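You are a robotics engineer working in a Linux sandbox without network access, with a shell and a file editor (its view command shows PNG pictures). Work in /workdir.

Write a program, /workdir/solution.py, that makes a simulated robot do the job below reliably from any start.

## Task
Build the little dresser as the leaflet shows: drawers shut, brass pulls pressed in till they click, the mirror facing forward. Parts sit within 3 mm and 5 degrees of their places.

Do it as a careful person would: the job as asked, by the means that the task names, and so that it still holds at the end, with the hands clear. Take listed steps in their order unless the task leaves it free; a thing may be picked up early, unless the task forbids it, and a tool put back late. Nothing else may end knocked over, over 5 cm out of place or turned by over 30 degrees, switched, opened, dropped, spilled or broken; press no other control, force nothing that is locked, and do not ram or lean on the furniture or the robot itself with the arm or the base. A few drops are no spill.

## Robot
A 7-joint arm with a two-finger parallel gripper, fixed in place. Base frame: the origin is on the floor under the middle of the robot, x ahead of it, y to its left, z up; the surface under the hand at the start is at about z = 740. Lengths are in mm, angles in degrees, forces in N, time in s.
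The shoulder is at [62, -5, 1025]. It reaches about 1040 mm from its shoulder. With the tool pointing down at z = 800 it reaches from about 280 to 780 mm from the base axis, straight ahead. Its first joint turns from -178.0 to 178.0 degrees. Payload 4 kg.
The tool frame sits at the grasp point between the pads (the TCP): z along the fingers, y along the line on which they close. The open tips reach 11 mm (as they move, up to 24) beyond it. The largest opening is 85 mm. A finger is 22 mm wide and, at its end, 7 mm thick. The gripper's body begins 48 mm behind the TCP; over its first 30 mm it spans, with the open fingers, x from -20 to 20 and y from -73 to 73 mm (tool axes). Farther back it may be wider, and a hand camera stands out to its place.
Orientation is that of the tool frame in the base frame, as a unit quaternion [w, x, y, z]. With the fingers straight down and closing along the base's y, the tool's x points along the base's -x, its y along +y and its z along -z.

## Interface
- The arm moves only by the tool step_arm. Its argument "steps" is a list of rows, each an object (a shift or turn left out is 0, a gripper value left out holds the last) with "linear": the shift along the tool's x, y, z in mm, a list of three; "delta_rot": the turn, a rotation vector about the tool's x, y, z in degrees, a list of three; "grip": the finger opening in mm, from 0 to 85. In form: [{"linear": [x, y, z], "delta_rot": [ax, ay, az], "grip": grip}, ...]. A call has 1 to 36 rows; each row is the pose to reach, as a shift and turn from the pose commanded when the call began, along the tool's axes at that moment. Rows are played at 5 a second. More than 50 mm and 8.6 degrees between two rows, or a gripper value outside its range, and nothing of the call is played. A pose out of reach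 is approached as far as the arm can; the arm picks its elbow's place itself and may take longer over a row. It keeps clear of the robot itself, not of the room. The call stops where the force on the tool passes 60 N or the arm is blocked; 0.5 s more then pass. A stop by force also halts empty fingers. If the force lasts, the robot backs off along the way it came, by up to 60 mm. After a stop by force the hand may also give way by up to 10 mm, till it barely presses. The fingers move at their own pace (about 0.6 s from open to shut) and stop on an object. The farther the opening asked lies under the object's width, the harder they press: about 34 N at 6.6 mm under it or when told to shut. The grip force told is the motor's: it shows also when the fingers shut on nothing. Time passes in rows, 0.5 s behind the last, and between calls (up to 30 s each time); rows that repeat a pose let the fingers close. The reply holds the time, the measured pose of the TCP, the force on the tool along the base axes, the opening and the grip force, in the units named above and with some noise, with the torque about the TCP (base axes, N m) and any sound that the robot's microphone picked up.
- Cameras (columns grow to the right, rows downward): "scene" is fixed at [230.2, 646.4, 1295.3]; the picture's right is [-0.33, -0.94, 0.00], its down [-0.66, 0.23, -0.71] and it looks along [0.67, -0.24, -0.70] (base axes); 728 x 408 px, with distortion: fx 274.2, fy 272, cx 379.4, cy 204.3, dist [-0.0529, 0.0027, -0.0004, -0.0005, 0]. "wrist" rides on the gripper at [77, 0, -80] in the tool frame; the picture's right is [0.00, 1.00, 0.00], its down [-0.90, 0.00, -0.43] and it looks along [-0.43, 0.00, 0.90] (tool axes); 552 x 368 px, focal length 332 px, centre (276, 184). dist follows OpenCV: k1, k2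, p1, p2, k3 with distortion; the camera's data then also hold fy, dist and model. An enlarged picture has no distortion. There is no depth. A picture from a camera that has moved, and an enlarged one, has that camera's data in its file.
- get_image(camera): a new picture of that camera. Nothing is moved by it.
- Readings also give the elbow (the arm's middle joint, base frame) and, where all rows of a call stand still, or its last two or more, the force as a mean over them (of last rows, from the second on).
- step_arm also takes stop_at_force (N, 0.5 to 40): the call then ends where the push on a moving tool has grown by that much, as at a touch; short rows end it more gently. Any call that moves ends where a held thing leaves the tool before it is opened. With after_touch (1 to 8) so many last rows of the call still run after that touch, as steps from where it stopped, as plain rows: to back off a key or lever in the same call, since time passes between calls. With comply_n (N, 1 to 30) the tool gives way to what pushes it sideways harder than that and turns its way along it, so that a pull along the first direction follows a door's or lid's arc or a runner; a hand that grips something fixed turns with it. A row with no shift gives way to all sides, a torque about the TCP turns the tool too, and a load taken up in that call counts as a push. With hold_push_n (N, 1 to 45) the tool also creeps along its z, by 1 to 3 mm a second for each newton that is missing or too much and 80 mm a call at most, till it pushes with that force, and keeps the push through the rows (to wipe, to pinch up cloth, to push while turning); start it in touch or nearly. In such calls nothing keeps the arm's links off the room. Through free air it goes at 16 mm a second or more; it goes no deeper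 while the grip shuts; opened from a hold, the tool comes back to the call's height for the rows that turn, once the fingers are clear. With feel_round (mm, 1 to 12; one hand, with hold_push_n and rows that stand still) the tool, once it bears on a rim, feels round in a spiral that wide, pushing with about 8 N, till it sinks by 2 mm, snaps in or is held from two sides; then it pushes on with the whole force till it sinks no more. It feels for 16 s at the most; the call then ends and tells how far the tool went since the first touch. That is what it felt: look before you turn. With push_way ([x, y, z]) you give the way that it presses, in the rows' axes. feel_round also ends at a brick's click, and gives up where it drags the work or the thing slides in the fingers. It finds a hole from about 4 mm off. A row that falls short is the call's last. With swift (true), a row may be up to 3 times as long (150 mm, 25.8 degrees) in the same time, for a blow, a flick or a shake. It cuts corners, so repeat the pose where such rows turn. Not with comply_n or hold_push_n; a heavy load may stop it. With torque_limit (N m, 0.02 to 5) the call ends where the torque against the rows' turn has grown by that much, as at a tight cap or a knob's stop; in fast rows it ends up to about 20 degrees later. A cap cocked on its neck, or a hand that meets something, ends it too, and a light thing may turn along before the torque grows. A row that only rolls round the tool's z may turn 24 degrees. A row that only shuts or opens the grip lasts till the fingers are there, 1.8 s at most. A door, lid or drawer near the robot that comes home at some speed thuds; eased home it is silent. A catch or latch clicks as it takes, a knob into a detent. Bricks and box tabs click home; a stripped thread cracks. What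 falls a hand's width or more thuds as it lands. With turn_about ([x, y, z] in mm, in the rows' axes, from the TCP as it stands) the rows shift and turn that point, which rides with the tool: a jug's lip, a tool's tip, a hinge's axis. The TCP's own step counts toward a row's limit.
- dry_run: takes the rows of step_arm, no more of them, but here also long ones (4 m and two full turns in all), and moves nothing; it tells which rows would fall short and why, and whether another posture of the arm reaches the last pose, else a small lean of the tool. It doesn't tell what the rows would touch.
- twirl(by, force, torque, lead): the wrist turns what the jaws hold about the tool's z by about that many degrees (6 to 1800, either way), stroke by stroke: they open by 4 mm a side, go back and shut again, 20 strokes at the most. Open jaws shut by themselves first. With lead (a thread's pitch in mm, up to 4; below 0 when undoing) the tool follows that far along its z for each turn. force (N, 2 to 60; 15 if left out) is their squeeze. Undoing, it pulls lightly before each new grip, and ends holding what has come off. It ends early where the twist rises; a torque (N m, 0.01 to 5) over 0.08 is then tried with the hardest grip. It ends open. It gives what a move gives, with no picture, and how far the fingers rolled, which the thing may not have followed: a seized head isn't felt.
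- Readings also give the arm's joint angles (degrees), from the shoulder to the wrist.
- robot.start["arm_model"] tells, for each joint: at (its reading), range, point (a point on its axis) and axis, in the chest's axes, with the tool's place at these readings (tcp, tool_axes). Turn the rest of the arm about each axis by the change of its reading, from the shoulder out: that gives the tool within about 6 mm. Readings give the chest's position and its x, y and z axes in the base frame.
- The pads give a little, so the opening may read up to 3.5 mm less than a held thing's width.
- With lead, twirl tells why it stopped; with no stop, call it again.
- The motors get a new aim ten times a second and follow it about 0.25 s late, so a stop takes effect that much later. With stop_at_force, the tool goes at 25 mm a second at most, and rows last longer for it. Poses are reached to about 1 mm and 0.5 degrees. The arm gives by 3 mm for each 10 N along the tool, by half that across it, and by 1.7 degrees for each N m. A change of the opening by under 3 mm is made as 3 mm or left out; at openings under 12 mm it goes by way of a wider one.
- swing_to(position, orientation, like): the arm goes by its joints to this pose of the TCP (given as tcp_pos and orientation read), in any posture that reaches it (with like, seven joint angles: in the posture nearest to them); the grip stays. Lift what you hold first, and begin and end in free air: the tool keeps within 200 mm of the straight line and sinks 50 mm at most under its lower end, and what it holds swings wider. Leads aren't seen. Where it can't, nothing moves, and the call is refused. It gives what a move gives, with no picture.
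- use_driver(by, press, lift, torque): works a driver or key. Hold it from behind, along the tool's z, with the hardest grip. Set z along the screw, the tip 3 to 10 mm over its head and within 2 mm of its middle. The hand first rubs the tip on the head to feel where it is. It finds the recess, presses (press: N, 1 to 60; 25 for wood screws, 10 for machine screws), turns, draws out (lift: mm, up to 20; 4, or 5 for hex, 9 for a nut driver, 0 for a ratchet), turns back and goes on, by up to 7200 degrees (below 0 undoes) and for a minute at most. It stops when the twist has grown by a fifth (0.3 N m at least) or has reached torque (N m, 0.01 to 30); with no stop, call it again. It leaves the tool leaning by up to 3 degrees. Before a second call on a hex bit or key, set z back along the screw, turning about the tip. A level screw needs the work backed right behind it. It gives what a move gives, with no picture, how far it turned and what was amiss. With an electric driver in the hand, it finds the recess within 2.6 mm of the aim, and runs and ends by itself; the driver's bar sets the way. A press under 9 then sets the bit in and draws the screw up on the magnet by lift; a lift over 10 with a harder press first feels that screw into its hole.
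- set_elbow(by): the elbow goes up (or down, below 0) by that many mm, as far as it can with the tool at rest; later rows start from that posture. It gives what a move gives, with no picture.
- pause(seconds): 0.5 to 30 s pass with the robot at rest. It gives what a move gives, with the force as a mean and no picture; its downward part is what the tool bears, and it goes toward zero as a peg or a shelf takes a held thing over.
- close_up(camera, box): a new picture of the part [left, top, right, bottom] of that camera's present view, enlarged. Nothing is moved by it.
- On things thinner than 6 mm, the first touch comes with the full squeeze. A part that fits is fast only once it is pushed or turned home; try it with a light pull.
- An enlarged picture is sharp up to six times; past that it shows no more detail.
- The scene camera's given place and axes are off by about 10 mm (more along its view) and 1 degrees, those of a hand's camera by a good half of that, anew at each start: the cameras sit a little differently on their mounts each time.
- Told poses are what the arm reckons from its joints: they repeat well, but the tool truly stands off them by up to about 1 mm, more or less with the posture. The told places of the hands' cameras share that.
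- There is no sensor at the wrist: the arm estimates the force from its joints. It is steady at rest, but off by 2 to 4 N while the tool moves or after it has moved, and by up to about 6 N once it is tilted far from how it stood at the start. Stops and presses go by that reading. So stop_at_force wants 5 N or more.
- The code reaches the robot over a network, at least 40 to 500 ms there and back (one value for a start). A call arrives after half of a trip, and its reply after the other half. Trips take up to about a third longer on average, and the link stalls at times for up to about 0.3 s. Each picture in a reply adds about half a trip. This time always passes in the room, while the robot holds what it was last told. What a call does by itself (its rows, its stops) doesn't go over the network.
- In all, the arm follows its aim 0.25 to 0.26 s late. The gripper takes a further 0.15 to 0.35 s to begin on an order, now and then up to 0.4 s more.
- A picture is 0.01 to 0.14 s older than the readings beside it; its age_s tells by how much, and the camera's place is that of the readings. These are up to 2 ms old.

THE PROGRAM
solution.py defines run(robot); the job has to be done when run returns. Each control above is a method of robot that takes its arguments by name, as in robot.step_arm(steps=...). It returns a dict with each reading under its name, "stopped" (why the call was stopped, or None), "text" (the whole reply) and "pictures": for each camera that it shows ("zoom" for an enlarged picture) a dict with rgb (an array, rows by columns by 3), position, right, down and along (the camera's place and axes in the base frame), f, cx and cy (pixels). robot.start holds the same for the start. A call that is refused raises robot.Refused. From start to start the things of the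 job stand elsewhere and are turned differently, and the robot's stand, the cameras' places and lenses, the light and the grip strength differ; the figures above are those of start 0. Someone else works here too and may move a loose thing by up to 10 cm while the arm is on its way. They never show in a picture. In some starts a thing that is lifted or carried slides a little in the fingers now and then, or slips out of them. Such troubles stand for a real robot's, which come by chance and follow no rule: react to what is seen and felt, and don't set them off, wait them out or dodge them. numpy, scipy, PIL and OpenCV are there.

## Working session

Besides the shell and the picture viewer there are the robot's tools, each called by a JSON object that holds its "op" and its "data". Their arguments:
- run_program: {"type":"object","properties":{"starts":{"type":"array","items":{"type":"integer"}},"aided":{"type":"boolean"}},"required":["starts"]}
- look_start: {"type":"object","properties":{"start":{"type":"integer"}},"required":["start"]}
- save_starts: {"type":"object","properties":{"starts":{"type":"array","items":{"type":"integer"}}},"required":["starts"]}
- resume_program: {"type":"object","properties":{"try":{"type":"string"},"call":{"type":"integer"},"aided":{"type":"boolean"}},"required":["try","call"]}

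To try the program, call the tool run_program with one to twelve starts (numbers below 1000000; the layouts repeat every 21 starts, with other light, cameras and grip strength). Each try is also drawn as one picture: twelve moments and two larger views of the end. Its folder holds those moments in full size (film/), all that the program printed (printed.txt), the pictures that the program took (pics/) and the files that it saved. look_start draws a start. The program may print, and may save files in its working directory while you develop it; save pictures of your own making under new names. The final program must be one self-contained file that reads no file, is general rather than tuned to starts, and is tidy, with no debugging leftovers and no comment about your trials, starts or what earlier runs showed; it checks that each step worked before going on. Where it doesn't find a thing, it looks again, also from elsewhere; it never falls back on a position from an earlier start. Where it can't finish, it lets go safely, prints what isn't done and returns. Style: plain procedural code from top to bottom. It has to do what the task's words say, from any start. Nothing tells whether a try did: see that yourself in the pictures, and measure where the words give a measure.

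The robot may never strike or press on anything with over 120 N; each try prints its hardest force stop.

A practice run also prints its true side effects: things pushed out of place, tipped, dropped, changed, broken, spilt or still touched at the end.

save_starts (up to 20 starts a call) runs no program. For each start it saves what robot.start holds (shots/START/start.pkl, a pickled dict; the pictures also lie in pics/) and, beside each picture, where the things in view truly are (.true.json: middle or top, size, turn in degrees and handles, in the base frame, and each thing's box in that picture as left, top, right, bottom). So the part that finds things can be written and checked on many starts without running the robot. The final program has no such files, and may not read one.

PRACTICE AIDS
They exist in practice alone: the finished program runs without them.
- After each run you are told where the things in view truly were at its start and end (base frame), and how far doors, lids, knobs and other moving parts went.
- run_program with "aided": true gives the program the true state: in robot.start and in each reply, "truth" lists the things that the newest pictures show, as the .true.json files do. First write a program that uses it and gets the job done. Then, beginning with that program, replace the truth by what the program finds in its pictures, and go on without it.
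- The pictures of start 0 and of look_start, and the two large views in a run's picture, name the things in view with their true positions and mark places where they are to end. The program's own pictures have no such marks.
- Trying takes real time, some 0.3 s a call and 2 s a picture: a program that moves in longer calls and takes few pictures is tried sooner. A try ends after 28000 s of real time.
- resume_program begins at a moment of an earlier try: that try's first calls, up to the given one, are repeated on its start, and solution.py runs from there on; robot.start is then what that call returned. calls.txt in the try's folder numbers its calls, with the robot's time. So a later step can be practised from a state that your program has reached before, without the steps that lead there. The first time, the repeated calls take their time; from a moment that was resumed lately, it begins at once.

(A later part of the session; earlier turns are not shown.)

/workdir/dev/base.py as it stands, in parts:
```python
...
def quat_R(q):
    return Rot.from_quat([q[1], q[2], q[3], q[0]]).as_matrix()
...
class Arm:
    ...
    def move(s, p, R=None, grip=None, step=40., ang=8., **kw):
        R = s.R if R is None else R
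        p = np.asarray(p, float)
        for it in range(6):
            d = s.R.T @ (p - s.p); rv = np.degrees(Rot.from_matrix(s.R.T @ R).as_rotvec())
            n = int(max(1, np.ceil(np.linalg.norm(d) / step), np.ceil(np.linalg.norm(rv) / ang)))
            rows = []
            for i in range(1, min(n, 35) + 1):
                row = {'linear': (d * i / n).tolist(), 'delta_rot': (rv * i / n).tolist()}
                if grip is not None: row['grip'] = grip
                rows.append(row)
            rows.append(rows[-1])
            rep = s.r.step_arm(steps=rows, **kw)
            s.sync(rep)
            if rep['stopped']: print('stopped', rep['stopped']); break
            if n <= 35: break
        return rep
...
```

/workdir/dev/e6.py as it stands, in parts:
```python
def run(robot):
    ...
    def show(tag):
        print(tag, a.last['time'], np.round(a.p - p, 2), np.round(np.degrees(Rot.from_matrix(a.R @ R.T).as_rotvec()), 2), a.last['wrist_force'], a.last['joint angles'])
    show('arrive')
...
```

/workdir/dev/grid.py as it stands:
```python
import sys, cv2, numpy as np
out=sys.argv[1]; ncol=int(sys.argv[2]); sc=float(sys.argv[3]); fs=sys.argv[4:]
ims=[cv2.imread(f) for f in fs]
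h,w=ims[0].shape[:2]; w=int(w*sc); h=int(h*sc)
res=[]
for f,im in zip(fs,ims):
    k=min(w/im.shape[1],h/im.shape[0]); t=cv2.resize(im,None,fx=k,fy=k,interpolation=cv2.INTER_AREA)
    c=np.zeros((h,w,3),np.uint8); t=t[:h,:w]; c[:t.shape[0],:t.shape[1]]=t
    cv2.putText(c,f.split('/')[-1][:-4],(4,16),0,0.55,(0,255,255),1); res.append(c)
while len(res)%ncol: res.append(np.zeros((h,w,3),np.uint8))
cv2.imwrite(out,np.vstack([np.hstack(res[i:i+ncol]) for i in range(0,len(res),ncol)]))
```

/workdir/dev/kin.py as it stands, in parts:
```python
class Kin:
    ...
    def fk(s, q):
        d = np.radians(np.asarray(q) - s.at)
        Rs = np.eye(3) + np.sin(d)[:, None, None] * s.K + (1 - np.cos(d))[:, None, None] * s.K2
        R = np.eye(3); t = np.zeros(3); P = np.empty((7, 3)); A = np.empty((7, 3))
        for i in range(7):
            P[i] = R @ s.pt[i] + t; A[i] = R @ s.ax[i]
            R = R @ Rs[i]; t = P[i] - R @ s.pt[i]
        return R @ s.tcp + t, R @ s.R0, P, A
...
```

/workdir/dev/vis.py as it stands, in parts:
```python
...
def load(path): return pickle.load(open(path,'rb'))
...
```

View /workdir/dev/ov0.png

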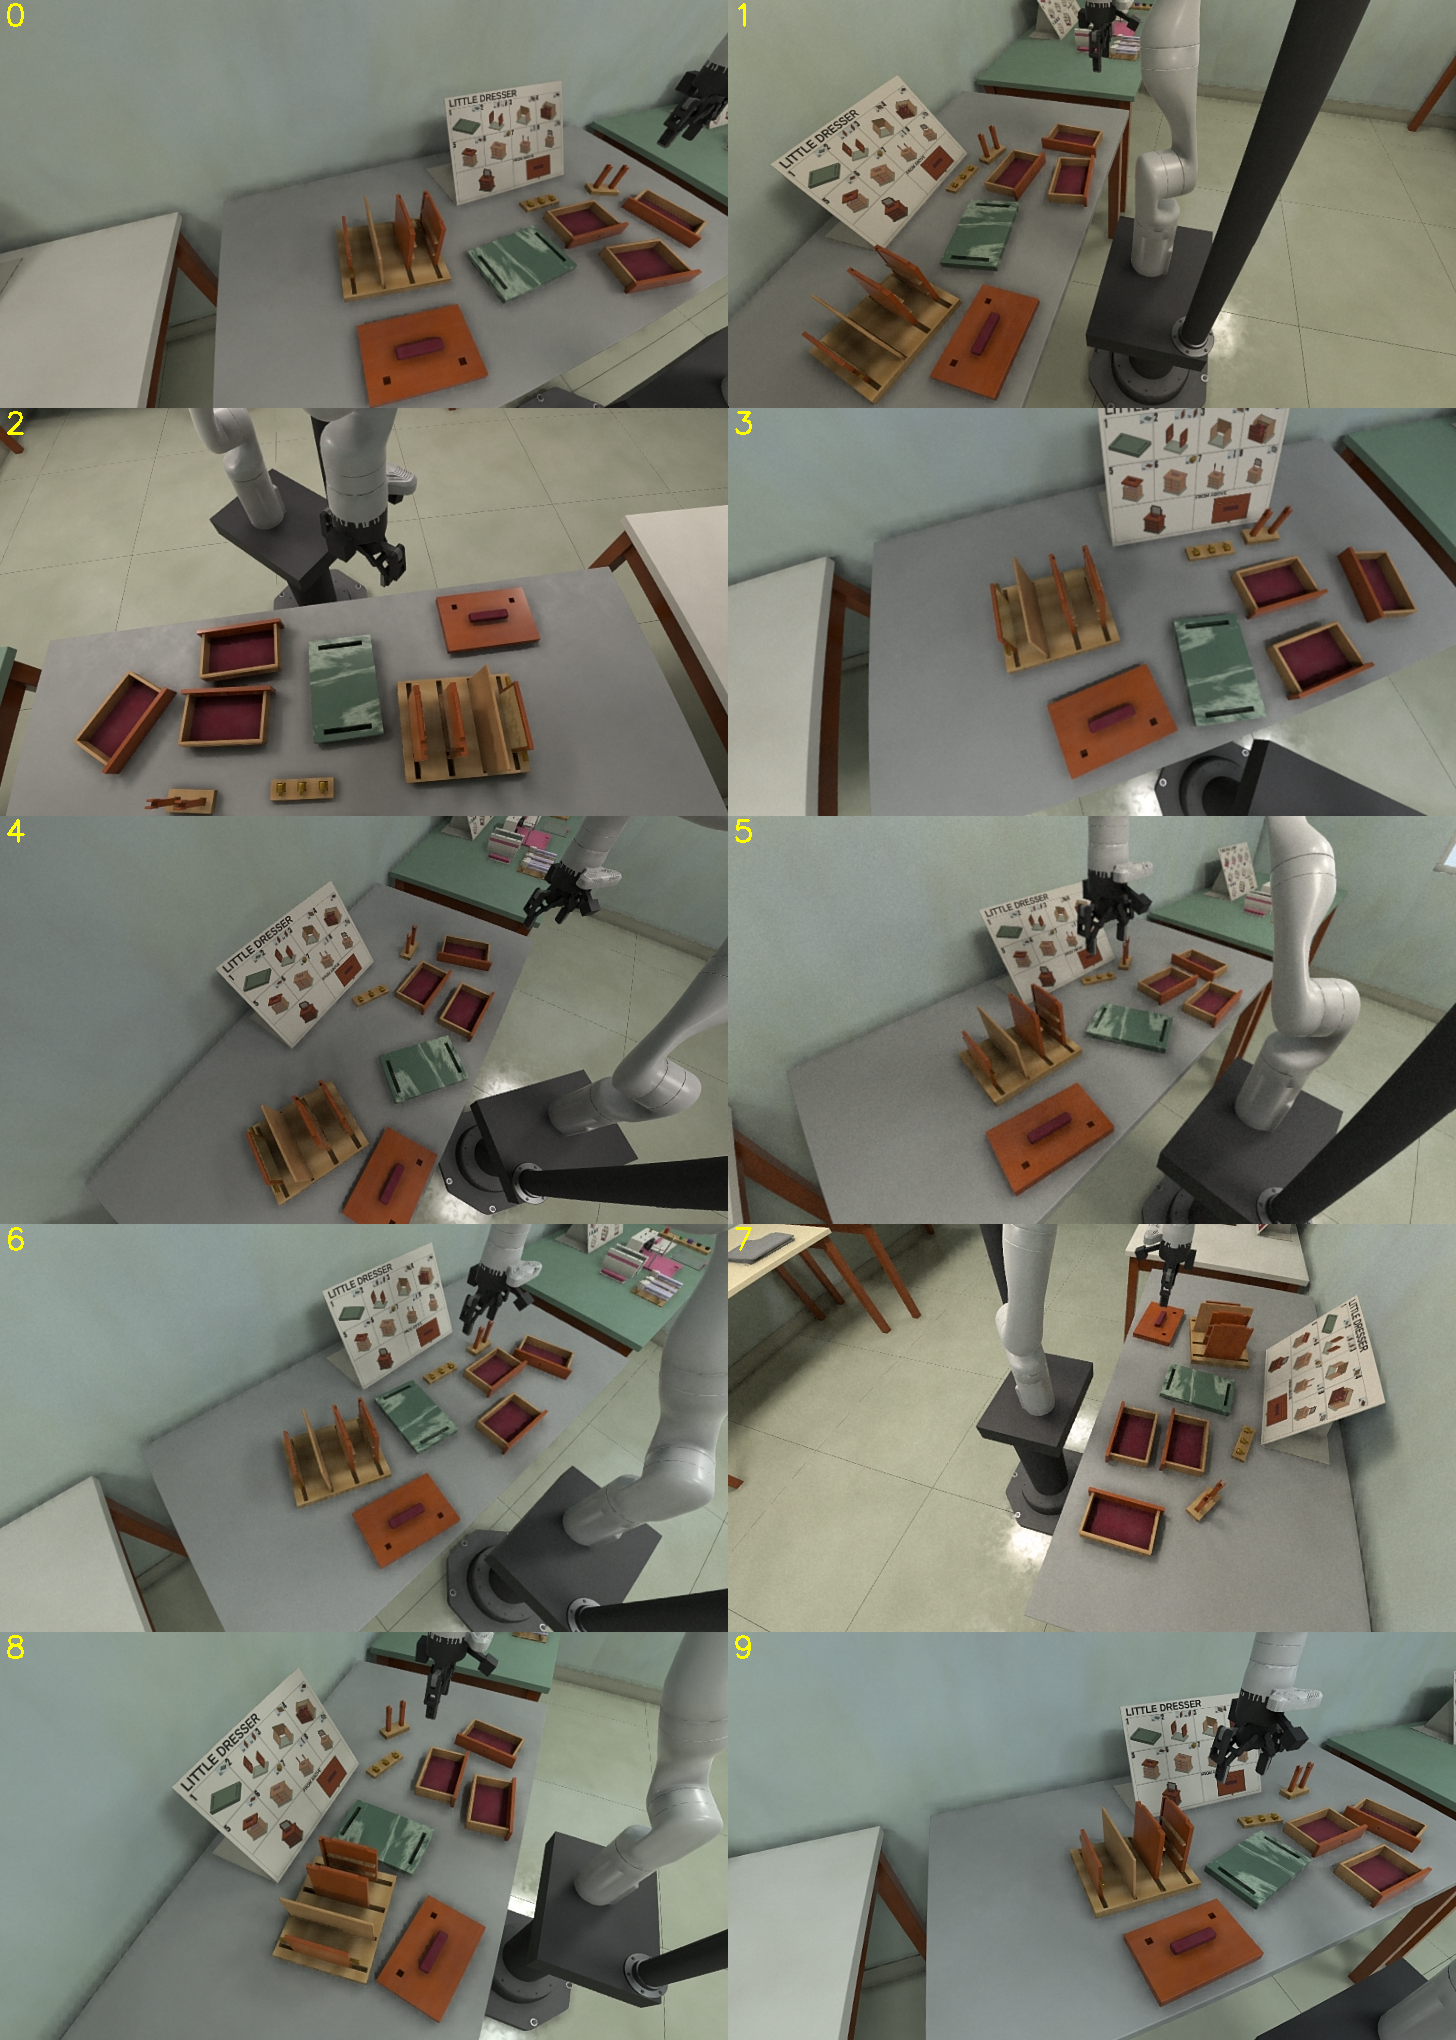

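View /workdir/runs/005_start0/leaflet2.png

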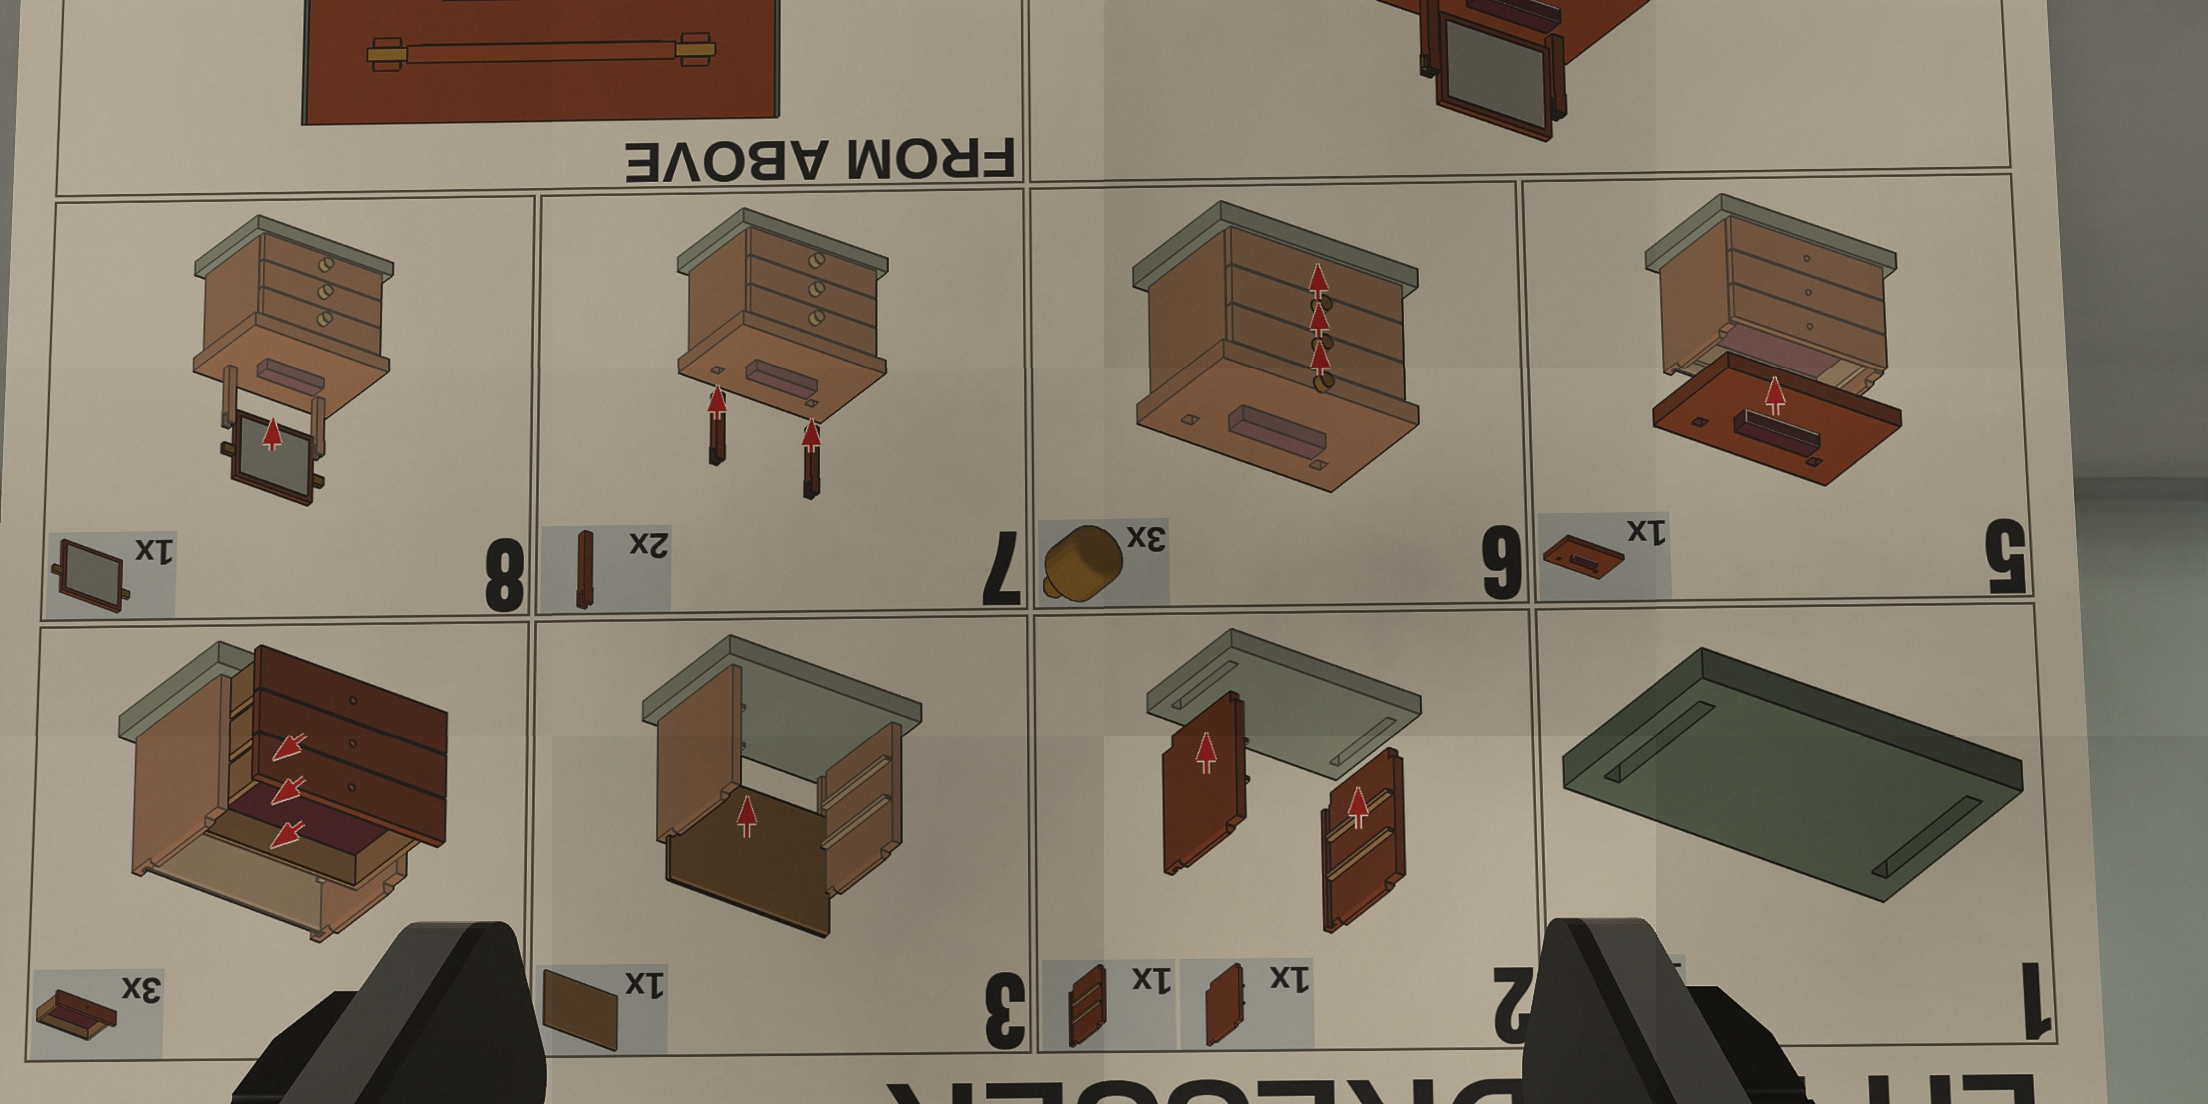

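```bash
cd /workdir && python3 dev/grid.py dev/g1.png 4 0.42 runs/008_start0/{side0,side2,side4,mirror4,drawer0,drawer1,posts0,posts1,pulls0,pulls1,top0,plinth0}.png; python3 -c "
import cv2; print(cv2.imread('/workdir/dev/g1.png').shape, cv2.imread('/workdir/runs/008_start0/side0.png').shape)"
```

```text
(927, 1852, 3) (736, 1104, 3)
```

View /workdir/dev/g1.png

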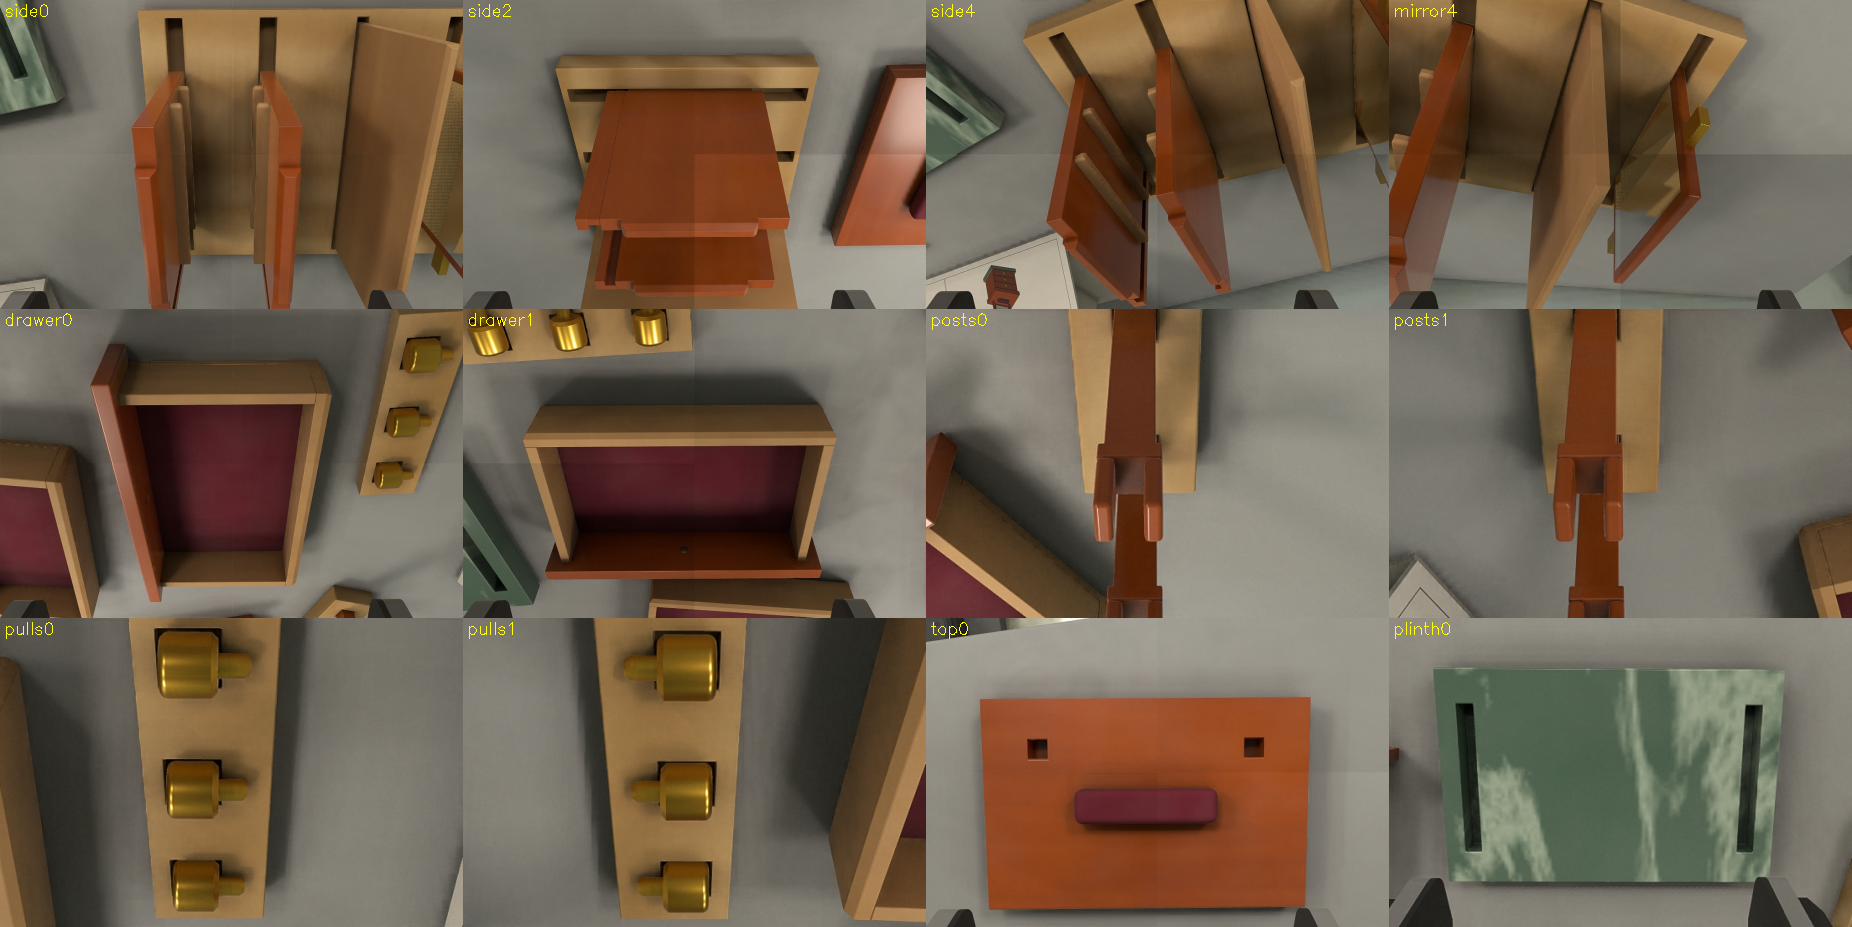

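```bash
cd /workdir && python3 - <<'E'
import pickle,json,glob,numpy as np
np.set_printoptions(precision=3,suppress=True,linewidth=170)
exec(open('dev/base.py').read()); exec(open('dev/kin.py').read())
sizes={}
for s in range(20):
    st=pickle.load(open(f'shots/{s}/start.pkl','rb'))
    k=Kin(st); x,R,P,A=k.fk(np.zeros(7))
    pic=st['pictures']['wrist']; Rt=quat_R(st['orientation'])
    C=Rt.T@np.c_[pic['right'],pic['down'],pic['along']]
    if s<3: print(x,R,P,A,sep='\n')
    print(s,x,st['tcp_pos'],st['chest position'],Rt.T@(np.array(pic['position'])-st['tcp_pos']),C[:,2],np.round(st['pictures']['scene']['position']))
    for f in glob.glob(f'shots/{s}/pics/*.true.json'):
        for t in json.load(open(f))['things']: sizes.setdefault(t['name'],set()).add((tuple(t['size']),t['tilt'],tuple(t['foot_top_z'])))
for k,v in sizes.items(): print(k,v)
E
```

```text
[  59.788    1.339 2069.37 ]
[[-1. -0.  0.]
 [ 0. -1.  0.]
 [ 0.  0.  1.]]
[[  59.8      0.     896.4  ]
 [  59.814   -5.331 1024.8  ]
 [  59.755  -11.755 1235.173]
 [  59.828   -5.316 1445.514]
 [  59.813    1.106 1653.935]
 [  59.811    1.287 1759.87 ]
 [  59.776    1.404 1927.27 ]]
[[ 0.  0.  1.]
 [ 0.  1.  0.]
 [-0. -0. -1.]
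 [-0.  1. -0.]
 [ 0. -0. -1.]
 [ 0.  1. -0.]
 [-0. -0. -1.]]
0 [  59.788    1.339 2069.37 ] [472.0, -103.5, 1027.6] [-0.2, 0.0, 1024.8] [ 76.5   0.2 -80. ] [-0.43   0.002  0.903] [ 230.  646. 1295.]
[  60.03     1.282 2069.566]
[[-1. -0.  0.]
 [ 0. -1. -0.]
 [ 0. -0.  1.]]
[[  60.      -0.012  896.5  ]
 [  59.952   -5.383 1024.9  ]
 [  59.986  -11.755 1235.305]
 [  59.964   -5.363 1445.702]
 [  59.987    1.001 1654.173]
 [  60.018    1.154 1760.066]
 [  59.97     1.313 1927.466]]
[[ 0.  0.  1.]
 [ 0.  1.  0.]
 [ 0. -0. -1.]
 [ 0.  1. -0.]
 [-0. -0. -1.]
 [ 0.  1. -0.]
 [-0.  0. -1.]]
1 [  60.03     1.282 2069.566] [269.8, -372.4, 1065.2] [0.0, 0.0, 1024.9] [ 77.1  -0.3 -80.1] [-0.43  -0.001  0.903] [  53.  490. 1455.]
[  60.083    1.275 2069.428]
[[-1.  0.  0.]
 [-0. -1. -0.]
 [ 0. -0.  1.]]
[[  60.1     -0.076  896.4  ]
 [  60.134   -5.413 1024.8  ]
 [  60.114  -11.788 1235.178]
 [  60.067   -5.451 1445.507]
 [  60.084    0.868 1653.951]
 [  59.973    1.065 1759.928]
 [  60.017    1.292 1927.428]]
[[ 0.     0.     1.   ]
 [-0.     1.     0.   ]
 [ 0.    -0.    -1.   ]
 [-0.001  1.    -0.   ]
 [ 0.    -0.    -1.   ]
 [-0.     1.    -0.   ]
 [-0.     0.    -1.   ]]
2 [  60.083    1.275 2069.428] [155.4, 432.8, 992.7] [0.1, -0.1, 1024.8] [ 77.3  -0.1 -80. ] [-0.429  0.001  0.903] [ 395.  646. 1452.]
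3 [  60.074    1.394 2069.388] [443.0, 97.3, 1066.7] [-0.0, -0.0, 1024.7] [ 77.    0.6 -80. ] [-0.431 -0.001  0.902] [  55.  503. 1292.]
4 [  59.771    1.399 2069.435] [484.8, -19.9, 1035.8] [-0.2, -0.1, 1024.7] [ 76.94   -0.1   -79.954] [-0.43   0.     0.903] [  62.  497. 1445.]
5 [  60.003    1.408 2069.496] [457.3, 48.4, 1020.8] [-0.0, 0.0, 1024.8] [ 76.761  -0.078 -80.348] [-0.431 -0.     0.903] [  58.  492. 1296.]
6 [  60.049    1.361 2069.598] [537.0, -85.2, 997.2] [0.0, 0.1, 1024.9] [ 76.94    0.34  -79.855] [-0.43   0.002  0.903] [ 226.  494. 1453.]
7 [  60.03     1.305 2069.433] [360.4, 284.8, 992.4] [0.1, -0.0, 1024.8] [ 76.699  -0.553 -80.1  ] [-0.432 -0.001  0.902] [ 398. -492. 1453.]
8 [  60.019    1.371 2069.347] [526.3, -135.7, 1019.7] [0.1, 0.1, 1024.7] [ 77.201  -0.246 -79.5  ] [-0.43   0.001  0.903] [ 403.  492. 1453.]
9 [  59.974    1.191 2069.412] [495.0, 67.1, 994.9] [-0.0, -0.1, 1024.8] [ 77.34   -0.24  -79.855] [-0.43  -0.001  0.903] [  61.  496. 1296.]
10 [  59.721    1.222 2069.541] [307.0, 342.5, 1015.4] [0.0, -0.1, 1024.9] [ 76.84    0.26  -79.853] [-0.431 -0.001  0.903] [  57.  649. 1293.]
11 [  59.871    1.24  2069.447] [448.5, 103.4, 1057.3] [-0.1, 0.0, 1024.8] [ 76.841  -0.048 -79.754] [-0.43   0.001  0.903] [  55.  640. 1296.]
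12 [  59.841    1.469 2069.32 ] [363.5, -281.6, 1042.0] [-0.2, 0.1, 1024.6] [ 76.4   0.3 -79.6] [-0.431  0.001  0.902] [ 227.  643. 1454.]
13 [  59.648    1.21  2069.289] [103.8, 447.9, 1024.3] [-0.1, -0.1, 1024.7] [ 77.341   0.114 -79.755] [-0.43   0.001  0.903] [ 220.  645. 1452.]
14 [  59.97     1.461 2069.7  ] [458.6, 29.0, 1070.6] [0.0, -0.0, 1025.0] [ 77.2   0.3 -80. ] [-0.43  -0.001  0.903] [  60.  498. 1455.]
15 [  59.74     1.411 2069.439] [193.9, 429.3, 1062.0] [-0.1, 0.1, 1024.8] [ 77.3  -0.3 -79.9] [-0.432 -0.001  0.902] [ 403.  646. 1452.]
16 [  60.033    1.46  2069.154] [497.6, -219.1, 1011.0] [0.0, 0.0, 1024.6] [ 77.2   0.5 -80.1] [-0.429 -0.     0.903] [ 222.  490. 1295.]
17 [  60.078    1.369 2069.494] [21.4, 420.8, 991.8] [0.1, 0.0, 1024.9] [ 76.7  -0.3 -79.9] [-0.43   0.001  0.903] [ 400. -487. 1459.]
18 [  59.73     1.491 2069.463] [488.9, 145.3, 1007.8] [-0.1, 0.0, 1024.8] [ 77.    0.2 -80. ] [-0.43  -0.     0.903] [  53.  494. 1452.]
19 [  60.19     1.335 2069.362] [351.0, 297.1, 1078.2] [0.2, 0.0, 1024.8] [ 76.999   0.354 -79.9  ] [-0.43  -0.001  0.903] [  56.  500. 1292.]
dresser plinth {((216.0, 140.0, 22.0), 0, (740.0, 762.0))}
left dresser side {((17.0, 120.0, 149.0), 0, (746.0, 895.0))}
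right dresser side {((17.0, 120.0, 149.0), 0, (746.0, 895.0))}
back panel {((179.0, 6.0, 127.0), 4, (746.0, 874.0))}
little drawer {((188.0, 40.0, 112.0), 90, (740.0, 780.0))}
dresser top {((212.0, 138.0, 36.0), 0, (740.0, 776.0))}
mirror post {((12.0, 15.0, 98.0), 0, (744.0, 842.0))}
framed mirror {((158.0, 8.0, 100.0), 0, (746.0, 846.0))}
brass pull {((16.0, 16.0, 22.0), 90, (747.0, 763.0))}
post holder {((90.0, 40.0, 16.0), 0, (740.0, 756.0))}
knob holder {((120.0, 36.0, 12.0), 0, (740.0, 752.0))}
panel rack {((240.0, 196.0, 20.0), 0, (740.0, 760.0))}
dresser leaflet {((420.0, 193.0, 265.0), 0, (740.0, 1005.0))}
```

```bash
cd /workdir && df -h . | tail -1 && mkdir -p src && cat > src/a_head.py <<'E'
"""Builds the little dresser from its kit, step by step as the leaflet shows.

Every thing of the kit has a model made of boxes.  The hand camera finds the things by their
colours and measures them by their edges; the same boxes keep the arm's ways clear.
Lengths are in mm, angles in degrees, forces in N.  A pose is a 4x4 matrix.
"""
from itertools import product
from types import SimpleNamespace

import cv2
import numpy as np
from scipy.spatial.transform import Rotation


class Trouble(Exception):
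    """A step could not be done."""


# ---------------------------------------------------------------- poses

def pose(shift=(0, 0, 0), turn=(0, 0, 0)):
    """The pose with this shift and rotation vector."""
    result = np.eye(4)
    result[:3, :3] = cv2.Rodrigues(np.radians(np.asarray(turn, float)))[0]
    result[:3, 3] = shift
    return result


def shift(x=0, y=0, z=0):
    return pose((x, y, z))


def turn(x=0, y=0, z=0):
    return pose(turn=(x, y, z))


def inverse(frame):
    return np.linalg.inv(frame)


def apply(frame, points):
    return np.asarray(points, float) @ frame[:3, :3].T + frame[:3, 3]


def offset(start, end):
    """The shift and rotation vector, in the axes of `start`, that lead from there to `end`."""
    step = inverse(start) @ end
    return np.r_[step[:3, 3], Rotation.from_matrix(step[:3, :3]).as_rotvec(degrees=True)]


def moved(frame, by):
    return frame @ pose(by[:3], by[3:])


def apart(start, end):
    """The distance and the angle between two poses."""
    by = offset(start, end)
    return np.linalg.norm(by[:3]), np.linalg.norm(by[3:])


def bearing(vector):
    return np.degrees(np.arctan2(vector[1], vector[0]))


def downward(heading=0, lean=0):
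    """Fingers down, the camera's side towards `heading`, the tips swung that way by `lean`."""
    return turn(z=heading) @ turn(x=180) @ turn(y=lean)


E
cat > src/b_parts.py <<'E'
# ---------------------------------------------------------------- the kit

GREY, GREEN, RED, PALE, PURPLE, BRASS, DARK, PAPER, GLASS = range(9)


def block(x0, x1, y0, y1, z0, z1, colour, holes=()):
    """A box less its holes, as rows of x0, x1, y0, y1, z0, z1 and colour."""
    boxes = [[*sorted((x0, x1)), *sorted((y0, y1)), z0, z1, colour]]
    for hole in holes:
        hole = np.sort(np.reshape(hole, (3, 2))).ravel()
        rest = []
        for box in boxes:
            if any(hole[i] >= box[i + 1] or hole[i + 1] <= box[i] for i in (0, 2, 4)):
                rest.append(box)
                continue
            for i in (4, 2, 0):
                if hole[i] > box[i]:
                    rest.append(box[:i + 1] + [hole[i]] + box[i + 2:])
                    box[i] = hole[i]
                if hole[i + 1] < box[i + 1]:
                    rest.append(box[:i] + [hole[i + 1]] + box[i + 1:])
                    box[i + 1] = hole[i + 1]
        boxes = rest
    return boxes


def side_panel(inward):
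    return (block(-5, 5, -56, 64, 0, 128, RED, [(0, 6 * inward, 50.3, 57.3, -1, 129)])
            + block(-5, 5, -48, 48, -14, 0, RED) + block(-5, 5, -38, 38, 128, 135, RED)
            + block(5 * inward, 12 * inward, -53.5, 47, 37, 42, PALE)
            + block(5 * inward, 12 * inward, -53.5, 47, 79.5, 84.5, PALE))


# In a part's own frame x runs along the dresser's width, y to its back and z up.
BOXES = {kind: np.array(boxes, float) for kind, boxes in {
    "plinth": block(-108, 108, -70, 70, -22, 0, GREEN,
                    [(x - 5.5, x + 5.5, -48.5, 48.5, -15, 1) for x in (-90.25, 90.25)]),
    "left side": side_panel(1),
    "right side": side_panel(-1),
    "back": block(-89.5, 89.5, -3, 3, 0, 127, PALE),
    "drawer": block(-93.7, 93.7, -9, 0, 0, 40, RED) + block(-78, 78, 0, 97, 0, 4, PURPLE)
    + block(-84, 84, 0, 103, 0, 32.4, PALE, [(-78, 78, -1, 97, -1, 33)]),
    "top": block(-105.8, 105.8, -69, 69, 0, 20, RED,
                 [(x - 6.5, x + 6.5, 30.5, 43.5, 8, 21) for x in (-70, 70)])
    + block(-42.5, 42.5, -10, 10, 20, 36, PURPLE),
    "pull": block(-8, 8, -14, 0, -8, 8, BRASS) + block(-3, 3, 0, 8, -3, 3, BRASS),
    "post": block(-6, 6, -6, 6, 0, 80, RED)
    + block(-6, 6, -7.5, 7.5, 80, 98, RED, [(-7, 7, -3.5, 3.5, 82, 99)]),
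    "mirror": block(-61, 61, -4, 4, 0, 100, RED, [(-53, 53, -5, -3, 8, 92)])
    + block(-53, 53, -4, -3, 8, 92, GLASS)
    + block(-79, -61, -3, 3, 56, 68, BRASS) + block(61, 79, -3, 3, 56, 68, BRASS),
    "rack": block(-120, 120, -98, 98, 0, 20, PALE,
                  [(x - half, x + half, -93, 93, 6, 21)
                   for x, half in ((96, 5.85), (32, 5.85), (-32, 4), (-96, 5))]),
    "post holder": block(-45, 45, -20, 20, 0, 16, PALE,
                         [(x - 6.9, x + 6.9, -6.9, 6.9, 4, 17) for x in (-25, 25)]),
    "pull holder": block(-60, 60, -18, 18, 0, 12, PALE,
                         [(x - 8.35, x + 8.35, -12, 3.3, 7, 13) for x in (-40, 0, 40)]),
}.items()}

# Where the parts wait in their stands, and where they go on the plinth.
STOCK = {
    "rack": {"right side": shift(96, -4, 20), "left side": shift(32, -4, 20),
             "back": pose((-32, 0, 6), (0, 0, 90)), "mirror": pose((-96, 0, 6), (0, 0, 90))},
    "post holder": {"post 1": shift(-25, 0, 4), "post 2": shift(25, 0, 4)},
    "pull holder": {"pull 1": shift(-40, 3, 15), "pull 2": shift(0, 3, 15),
                    "pull 3": shift(40, 3, 15)},
}


def kind_of(name):
    return name.rstrip(" 123")


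E
cat > src/c_arm.py <<'E'
# ---------------------------------------------------------------- the arm and its ways

UPPER_ARM, FOREARM, HAND = 420.8, 314.4, 309.5
LOWEST = np.array([-175, -126, -175, 12, -175, -117, -175])
HIGHEST = np.array([175, 126, 175, 145, 175, 117, 175])
SWIVELS = np.arange(-80.0, 81, 10)
MOUNT = shift(77, 0, -80) @ turn(y=-25.5) @ turn(z=90)

state = SimpleNamespace()


def begin(robot):
    """Sets up what the program knows at the start."""
    state.robot = robot
    state.reply = robot.start
    state.aim = measured()
    state.opening = 85
    state.shoulder = np.array(robot.start["chest position"]) + (60, 0, 0)
    state.table = 740.0
    state.camera_error = np.eye(4)
    state.poses = {}
    state.held = None
    state.grasp = None
    state.random = np.random.default_rng(0)


def measured():
    w, x, y, z = state.reply["orientation"]
    return pose(state.reply["tcp_pos"], Rotation.from_quat((x, y, z, w)).as_rotvec(degrees=True))


def tips(opening):
    """How far the finger tips stand out beyond the TCP."""
    return np.sqrt(57.15 ** 2 - (opening / 2 - 5.5) ** 2) - 32.7


def hand_boxes(opening):
    pad, tip = opening / 2, tips(opening)
    boxes = (block(-20, 20, -73, 73, -78, tip - 62, DARK) + block(-30, 30, -66, 66, -100, -78, DARK)
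             + block(-38, 38, -38, 38, -160, -100, DARK) + block(-46, 46, -46, 46, -355, -160, DARK)
             + block(0, 80, -46, 46, -190, -150, DARK))
    for side in (-1, 1):
        boxes += (block(-11, 11, side * pad, side * (pad + 8), tip - 20, tip, DARK)
                  + block(-13.5, 13.5, side * pad, side * (pad + 20), tip - 38, tip - 20, DARK)
                  + block(-19.5, 19.5, side * pad, side * min(pad + 42, 74), tip - 62, tip - 38, DARK))
    return np.array(boxes + block(38, 100, -22, 22, -115, -68, DARK))


def about(axis, angles):
    return Rotation.from_euler(axis, np.reshape(angles, (-1, 1))).as_matrix()


def tool_at(joints):
    """The tool's poses for rows of joint angles."""
    q = np.radians(np.atleast_2d(joints)).T
    upper = about("z", q[0]) @ about("y", q[1])
    fore = upper @ about("z", -q[2]) @ about("y", q[3])
    hand = fore @ about("z", -q[4]) @ about("y", q[5]) @ about("z", np.pi - q[6])
    tools = np.tile(np.eye(4), (len(hand), 1, 1))
    tools[:, :3, :3] = hand
    tools[:, :3, 3] = state.shoulder + (UPPER_ARM * upper + FOREARM * fore + HAND * hand)[:, :, 2]
    return tools


def joints_for(tool):
    """The joint angles for a pose, a row for each swivel, and their margins to the limits."""
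    wrist = tool[:3, 3] - HAND * tool[:3, 2] - state.shoulder
    bend = (wrist @ wrist - UPPER_ARM ** 2 - FOREARM ** 2) / (2 * UPPER_ARM * FOREARM)
    q3 = np.radians(SWIVELS)
    q4 = np.full(len(q3), np.arccos(np.clip(bend, -1, 1)))
    x, y = FOREARM * np.sin(q4) * np.cos(q3), -FOREARM * np.sin(q4) * np.sin(q3)
    z = UPPER_ARM + FOREARM * np.cos(q4)
    out = np.sqrt(np.maximum(x ** 2 + z ** 2 - wrist[2] ** 2, 0))
    q2 = np.arctan2(out, wrist[2]) - np.arctan2(x, z)
    q1 = np.arctan2(wrist[1], wrist[0]) - np.arctan2(y, out)
    fore = about("z", q1) @ about("y", q2) @ about("z", -q3) @ about("y", q4)
    rest = fore.transpose(0, 2, 1) @ tool[:3, :3]
    q5 = -np.arctan2(rest[:, 1, 2], rest[:, 0, 2])
    q6 = np.arccos(np.clip(rest[:, 2, 2], -1, 1))
    q7 = np.arctan2(rest[:, 2, 1], rest[:, 2, 0])
    joints = np.degrees([q1, q2, q3, q4, q5, q6, q7]).T
    margin = np.minimum(joints - LOWEST, HIGHEST - joints).min(1)
    margin = np.minimum.reduce([margin, joints[:, 5], (out - 100) / 4])
    return joints, margin - 30 * max(bend - 1, 0)


def posture(*tools):
    """The joint angles for the first pose, in the swivel that suits all the poses, and its ease."""
    joints, margins = zip(*(joints_for(tool) for tool in tools))
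    ease = np.minimum(np.min(margins, 0), 25) - 0.08 * np.abs(SWIVELS)
    ease[np.ptp(joints, axis=0).max(1) > 120] = -99
    best = ease.argmax()
    return joints[0][best], ease[best]


def solids(frames, boxes):
    """The middles, axes and half sizes of the boxes at each of the frames."""
    frames = np.reshape(frames, (-1, 4, 4))
    low, high = boxes[:, 0:6:2], boxes[:, 1:6:2]
    middles = (low + high) / 2 @ frames[:, :3, :3].transpose(0, 2, 1) + frames[:, None, :3, 3]
    return (middles.reshape(-1, 3), np.repeat(frames[:, :3, :3], len(boxes), 0),
            np.tile((high - low) / 2, (len(frames), 1)))


def obstacles(without=()):
    """The table, the robot's foot and all known things but the held one."""
    fixed = (block(-2000, 2000, -2000, 2000, 0, state.table, GREY)
             + block(*(state.shoulder[[0, 0, 1, 1]] + (-60, 60, -60, 60)), 0, 1090, GREY))
    found = [solids(np.eye(4), np.array(fixed))]
    found += [solids(frame, BOXES[kind_of(name)]) for name, frame in state.poses.items()
              if name != state.held and name not in without]
    return [np.concatenate(column) for column in zip(*found)]


def clearance(frames, boxes, others):
    """For each frame, how far the boxes stay from the other solids; told up to 40 mm."""
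    middle, axes, half = solids(frames, boxes)
    gaps = np.full(len(middle), 40.0)
    local = np.einsum("ijk,jkl->ijl", middle[:, None] - others[0], others[1])
    rough = np.linalg.norm(np.maximum(np.abs(local) - others[2], 0), axis=2)
    i, j = np.nonzero(rough - np.linalg.norm(half, axis=1)[:, None] < 40)
    own = axes[i].transpose(0, 2, 1) @ others[1][j]
    plain = np.broadcast_to(np.eye(3), own.shape)
    across = np.cross(own[:, :, None], plain[:, None]).reshape(-1, 9, 3)
    across /= np.maximum(np.linalg.norm(across, axis=2, keepdims=True), 1e-3)
    ways = np.concatenate([own, plain, across], 1)
    room = (np.abs(ways @ local[i, j, :, None]) - np.abs(ways) @ others[2][j, :, None]
            - np.abs(ways @ own.transpose(0, 2, 1)) @ half[i, :, None])
    np.minimum.at(gaps, i, room.max((1, 2)))
    return gaps.reshape(-1, len(boxes)).min(1)


def room_along(tools, others):
    """The clearance of the hand and of what it holds at each of these poses."""
    gaps = clearance(tools, hand_boxes(state.opening), others)
    if state.held:
        gaps = np.minimum(gaps, clearance(tools @ state.grasp, BOXES[kind_of(state.held)], others))
    return gaps


def heed(reply, aim):
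    """Takes in the reply to a move; tells whether the move ran to its end."""
    state.reply = reply
    state.aim = measured() if reply["stopped"] else aim
    return not reply["stopped"]


def slide(goal, pace=20.0, opening=None, **options):
    """Moves the tool straight to a pose, `pace` mm a row; tells whether nothing stopped it."""
    if opening is not None:
        state.opening = opening
    while True:
        by = offset(state.aim, goal)
        count = int(max(np.linalg.norm(by[:3]) / pace, np.linalg.norm(by[3:]) / 4) + 1)
        shares = np.minimum(np.arange(1, min(count, 33) + 3), min(count, 33)) / count
        rows = [{"linear": list(share * by[:3]), "delta_rot": list(share * by[3:])}
                for share in shares]
        if opening is not None:
            rows[0]["grip"] = opening
        if not heed(state.robot.step_arm(steps=rows, **options), moved(state.aim, shares[-1] * by)):
            return False
        if count <= 33:
            return True


def waypoint(tool, height, reach):
    """The pose raised to a height and drawn in to a reach."""
    result = tool.copy()
    out = tool[:2, 3] - state.shoulder[:2]
    result[:2, 3] -= out * max(1 - reach / np.linalg.norm(out), 0)
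    result[2, 3] = max(tool[2, 3], height)
    return result


def route(start, end):
    """Postures that lead from one to the other, as clear of all things as can be."""
    others = obstacles()
    ends = tool_at([start, end])
    gaps = room_along(ends, others)
    routes = [[start, end]]
    for height, reach in product((930, 1000, 1070, 1140, 1210), (800, 600, 500, 420)):
        raised = []
        for joints, tool in zip((start, end), ends):
            options, margins = joints_for(waypoint(tool, height, reach))
            cost = np.abs(options - joints).max(1) - 3 * np.minimum(margins, 10)
            raised.append([options[cost.argmin()]] if margins[cost.argmin()] > 3 else [])
        routes += [[start, *raised[0], *raised[1], end]] if all(raised) else []
        routes += [[start, *one, end] for one in raised if one]
    routes.sort(key=lambda way: np.linalg.norm(np.diff(way, axis=0), axis=1).sum())
    best, best_share = None, 0.1
    for way in routes:
        tools = tool_at(np.concatenate([np.linspace(a, b, int(np.abs(b - a).max() / 2.5) + 3)
                                        for a, b in zip(way, way[1:])]))
        gone = np.linalg.norm(tools[:, None, :3, 3] - ends[:, :3, 3], axis=2)
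        need = np.clip((0.7 * gaps + 0.15 * gone).min(1), 3, 35)
        share = (room_along(tools, others) / need).min()
        if share > best_share:
            best, best_share = way, share
        if share >= 1:
            break
    if best is None:
        raise Trouble("no clear way for the arm")
    return best


def swing(tool, joints):
    x, y, z, w = Rotation.from_matrix(tool[:3, :3]).as_quat()
    try:
        reply = state.robot.swing_to(position=list(tool[:3, 3]), orientation=[w, x, y, z],
                                     like=list(joints))
    except state.robot.Refused as refusal:
        raise Trouble(f"the arm refused a move: {refusal}")
    if not heed(reply, tool):
        raise Trouble(f"the arm was stopped on its way: {reply['stopped']}")


def travel(goal, *later):
    """Takes the tool through free air to a pose, in a posture that also reaches the later ones."""
    end, ease = posture(goal, *later)
    if ease < 0:
        raise Trouble("a pose is out of reach")
    way = route(np.array(state.reply["joint angles"]), end)
    stops = []
    for a, b in zip(way, way[1:]):
        count = int(np.ceil(np.abs((b - a) / (40, 30, 40, 40, 40, 40, 90)).max() - 0.05))
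        stops += list(np.linspace(a, b, count + 1)[1:])
    for joints in stops[:-1]:
        swing(tool_at(joints)[0], joints)
    swing(goal, end)


E
cat > dev/t_arm.py <<'E'
import pickle,time
exec(open('src/a_head.py').read()+open('src/b_parts.py').read()+open('src/c_arm.py').read())
np.set_printoptions(precision=2,suppress=True,linewidth=170)
print(MOUNT)
for s in range(6):
    st=pickle.load(open(f'shots/{s}/start.pkl','rb')); begin(SimpleNamespace(start=st))
    q=np.array(st['joint angles']); T=measured()
    J,m=joints_for(T); i=np.abs(SWIVELS-q[2]).argmin()
    print(q,offset(T,tool_at(q)[0]),J[i],m[i], max(np.abs(offset(T,t)).max() for t,mm in zip(tool_at(J),m) if mm>0))
print({k:len(v) for k,v in BOXES.items()}, tips(85),tips(20),tips(0))
state.poses={'rack':pose((600,480,740),(0,0,-99))}
for n,T in STOCK['rack'].items(): state.poses[n]=state.poses['rack']@T
g=state.poses['left side']@shift(z=128)@downward(90)
t=time.time(); print(clearance(g,hand_boxes(30),obstacles()),clearance(g,hand_boxes(30),obstacles(['left side'])),time.time()-t)
t=time.time(); print(np.array(route(q,posture(g@shift(z=-60))[0])),time.time()-t)
E
python3 dev/t_arm.py
```

```text
/dev/vda        252G  1.7G   80G   3% /
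[[  0.    -0.9   -0.43  77.  ]
 [  1.     0.     0.     0.  ]
 [  0.    -0.43   0.9  -80.  ]
 [  0.     0.     0.     1.  ]]
[  23.    21.9   53.5   90.9  -18.    76.4 -147.3] [11.24 -0.38 -3.81 -0.06  0.05  0.12] [  20.42   22.76   50.     89.52  -17.78   76.06 -148.31] 26.692387286447996 1.1368683772161603e-13
[ -60.5   16.2    0.3   83.6   -0.1   80.1 -119.2] [ 0.52 -0.66 -0.78  0.08 -0.06  0.01] [ -60.6    16.25    0.     83.68   -0.     80.07 -119.4 ] 36.92566137235421 2.2737367544323206e-13
[ 76.7  21.   -1.   90.5   0.4  68.5 102.3] [-1.41 -0.25 -0.24 -0.   -0.01 -0.08] [ 77.58  21.     0.    90.54   0.    68.46 102.42] 48.54172309162553 2.2737367544323206e-13
[-30.6  23.1 -65.3  87.7  21.1  82.7 144.4] [-12.75   0.19   4.34   0.03  -0.03  -0.04] [-34.12  22.56 -70.    89.18  21.29  83.22 143.  ] 31.996381737930733 3.410605131648481e-13
[127.7 -46.6  84.4  90.   46.5  94.  138.4] [  2.97 -14.     9.18  -0.02   0.04   0.05] [  44.09   34.99   80.     88.41  -34.57   85.51 -143.21] 31.494582186907394 3.979039320256561e-13
[133.1 -42.6  86.5  96.4  42.4  87.6 130. ] [  1.19 -15.03   8.58   0.1   -0.04   0.  ] [  57.11   32.08   80.     94.78  -32.16   80.86 -153.05] 21.952094720384764 2.8421709430404007e-13
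{'plinth': 6, 'left side': 7, 'right side': 7, 'back': 1, 'drawer': 5, 'top': 7, 'pull': 2, 'post': 4, 'mirror': 8, 'rack': 8, 'post holder': 6, 'pull holder': 7} 10.855969740094181 24.272559184224818 24.184729936952323
[7.35] [7.35] 0.0007998943328857422
[[133.1  -42.6   86.5   96.4   42.4   87.6  130.  ]
 [ 40.22  67.97   0.     8.26   0.   103.77 -49.22]] 0.006723642349243164
```

```bash
cd /workdir && cat > dev/x_survey.py <<'E'
import pickle, time
LOG = []
def take(tag, box=None):
    r = state.robot.get_image(camera="wrist") if box is None else state.robot.close_up(camera="wrist", box=box)
    p = r["pictures"]["wrist" if box is None else "zoom"]
    LOG.append(dict(p, tag=tag, truth=r.get("truth"), tcp=r.get("tcp_pos"), ori=r.get("orientation"), aim=state.aim, joints=r.get("joint angles")))
    return r
def viewpoint(point, heading, slant, distance):
    tool = downward(heading, slant + 25.5)
    camera = tool @ MOUNT
    tool[:3, 3] = np.asarray(point) - distance * camera[:3, 2] - camera[:3, 3]
    return tool
def run(robot):
    begin(robot)
    state.table = 960
    az = np.arange(-70, 111, 36.)
    t0 = time.time()
    for a, r, sl, d in [(a, 470, 5, 500) for a in az] + [(a, 720, 32, 540) for a in az[::-1]]:
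        travel(viewpoint((60 + r * np.cos(np.radians(a)), r * np.sin(np.radians(a)), 740), a, sl, d))
        take("survey")
    state.table = 905
    P = [t for l in LOG for t in l["truth"] if t["name"] == "dresser plinth"][0]
    c = np.array(P["centre"]) + (0, 0, 11); a = bearing(c - state.shoulder)
    for h, sl, d, dx, dy in ((-130, -15, 330, 0, 0), (-90, 5, 300, 60, 30), (-45, -25, 350, -60, -40), (0, -25, 400, 0, 70), (0, 15, 310, 50, -60), (45, 0, 290, -50, 40), (90, -25, 350, 0, -50), (130, 0, 320, 0, 0)):
        T = viewpoint(c + turn(z=a)[:3, :3] @ (dx, dy, 0), a + h, sl, d)
        try:
            travel(T); state.reply = robot.pause(seconds=1); take("plinth")
        except Trouble as e:
            print(h, e)
    print(time.time() - t0, state.reply["time"])
    pickle.dump(LOG, open("log.pkl", "wb"))
E
cat src/a_head.py src/b_parts.py src/c_arm.py dev/x_survey.py > solution.py
```

```text
(no output)
```

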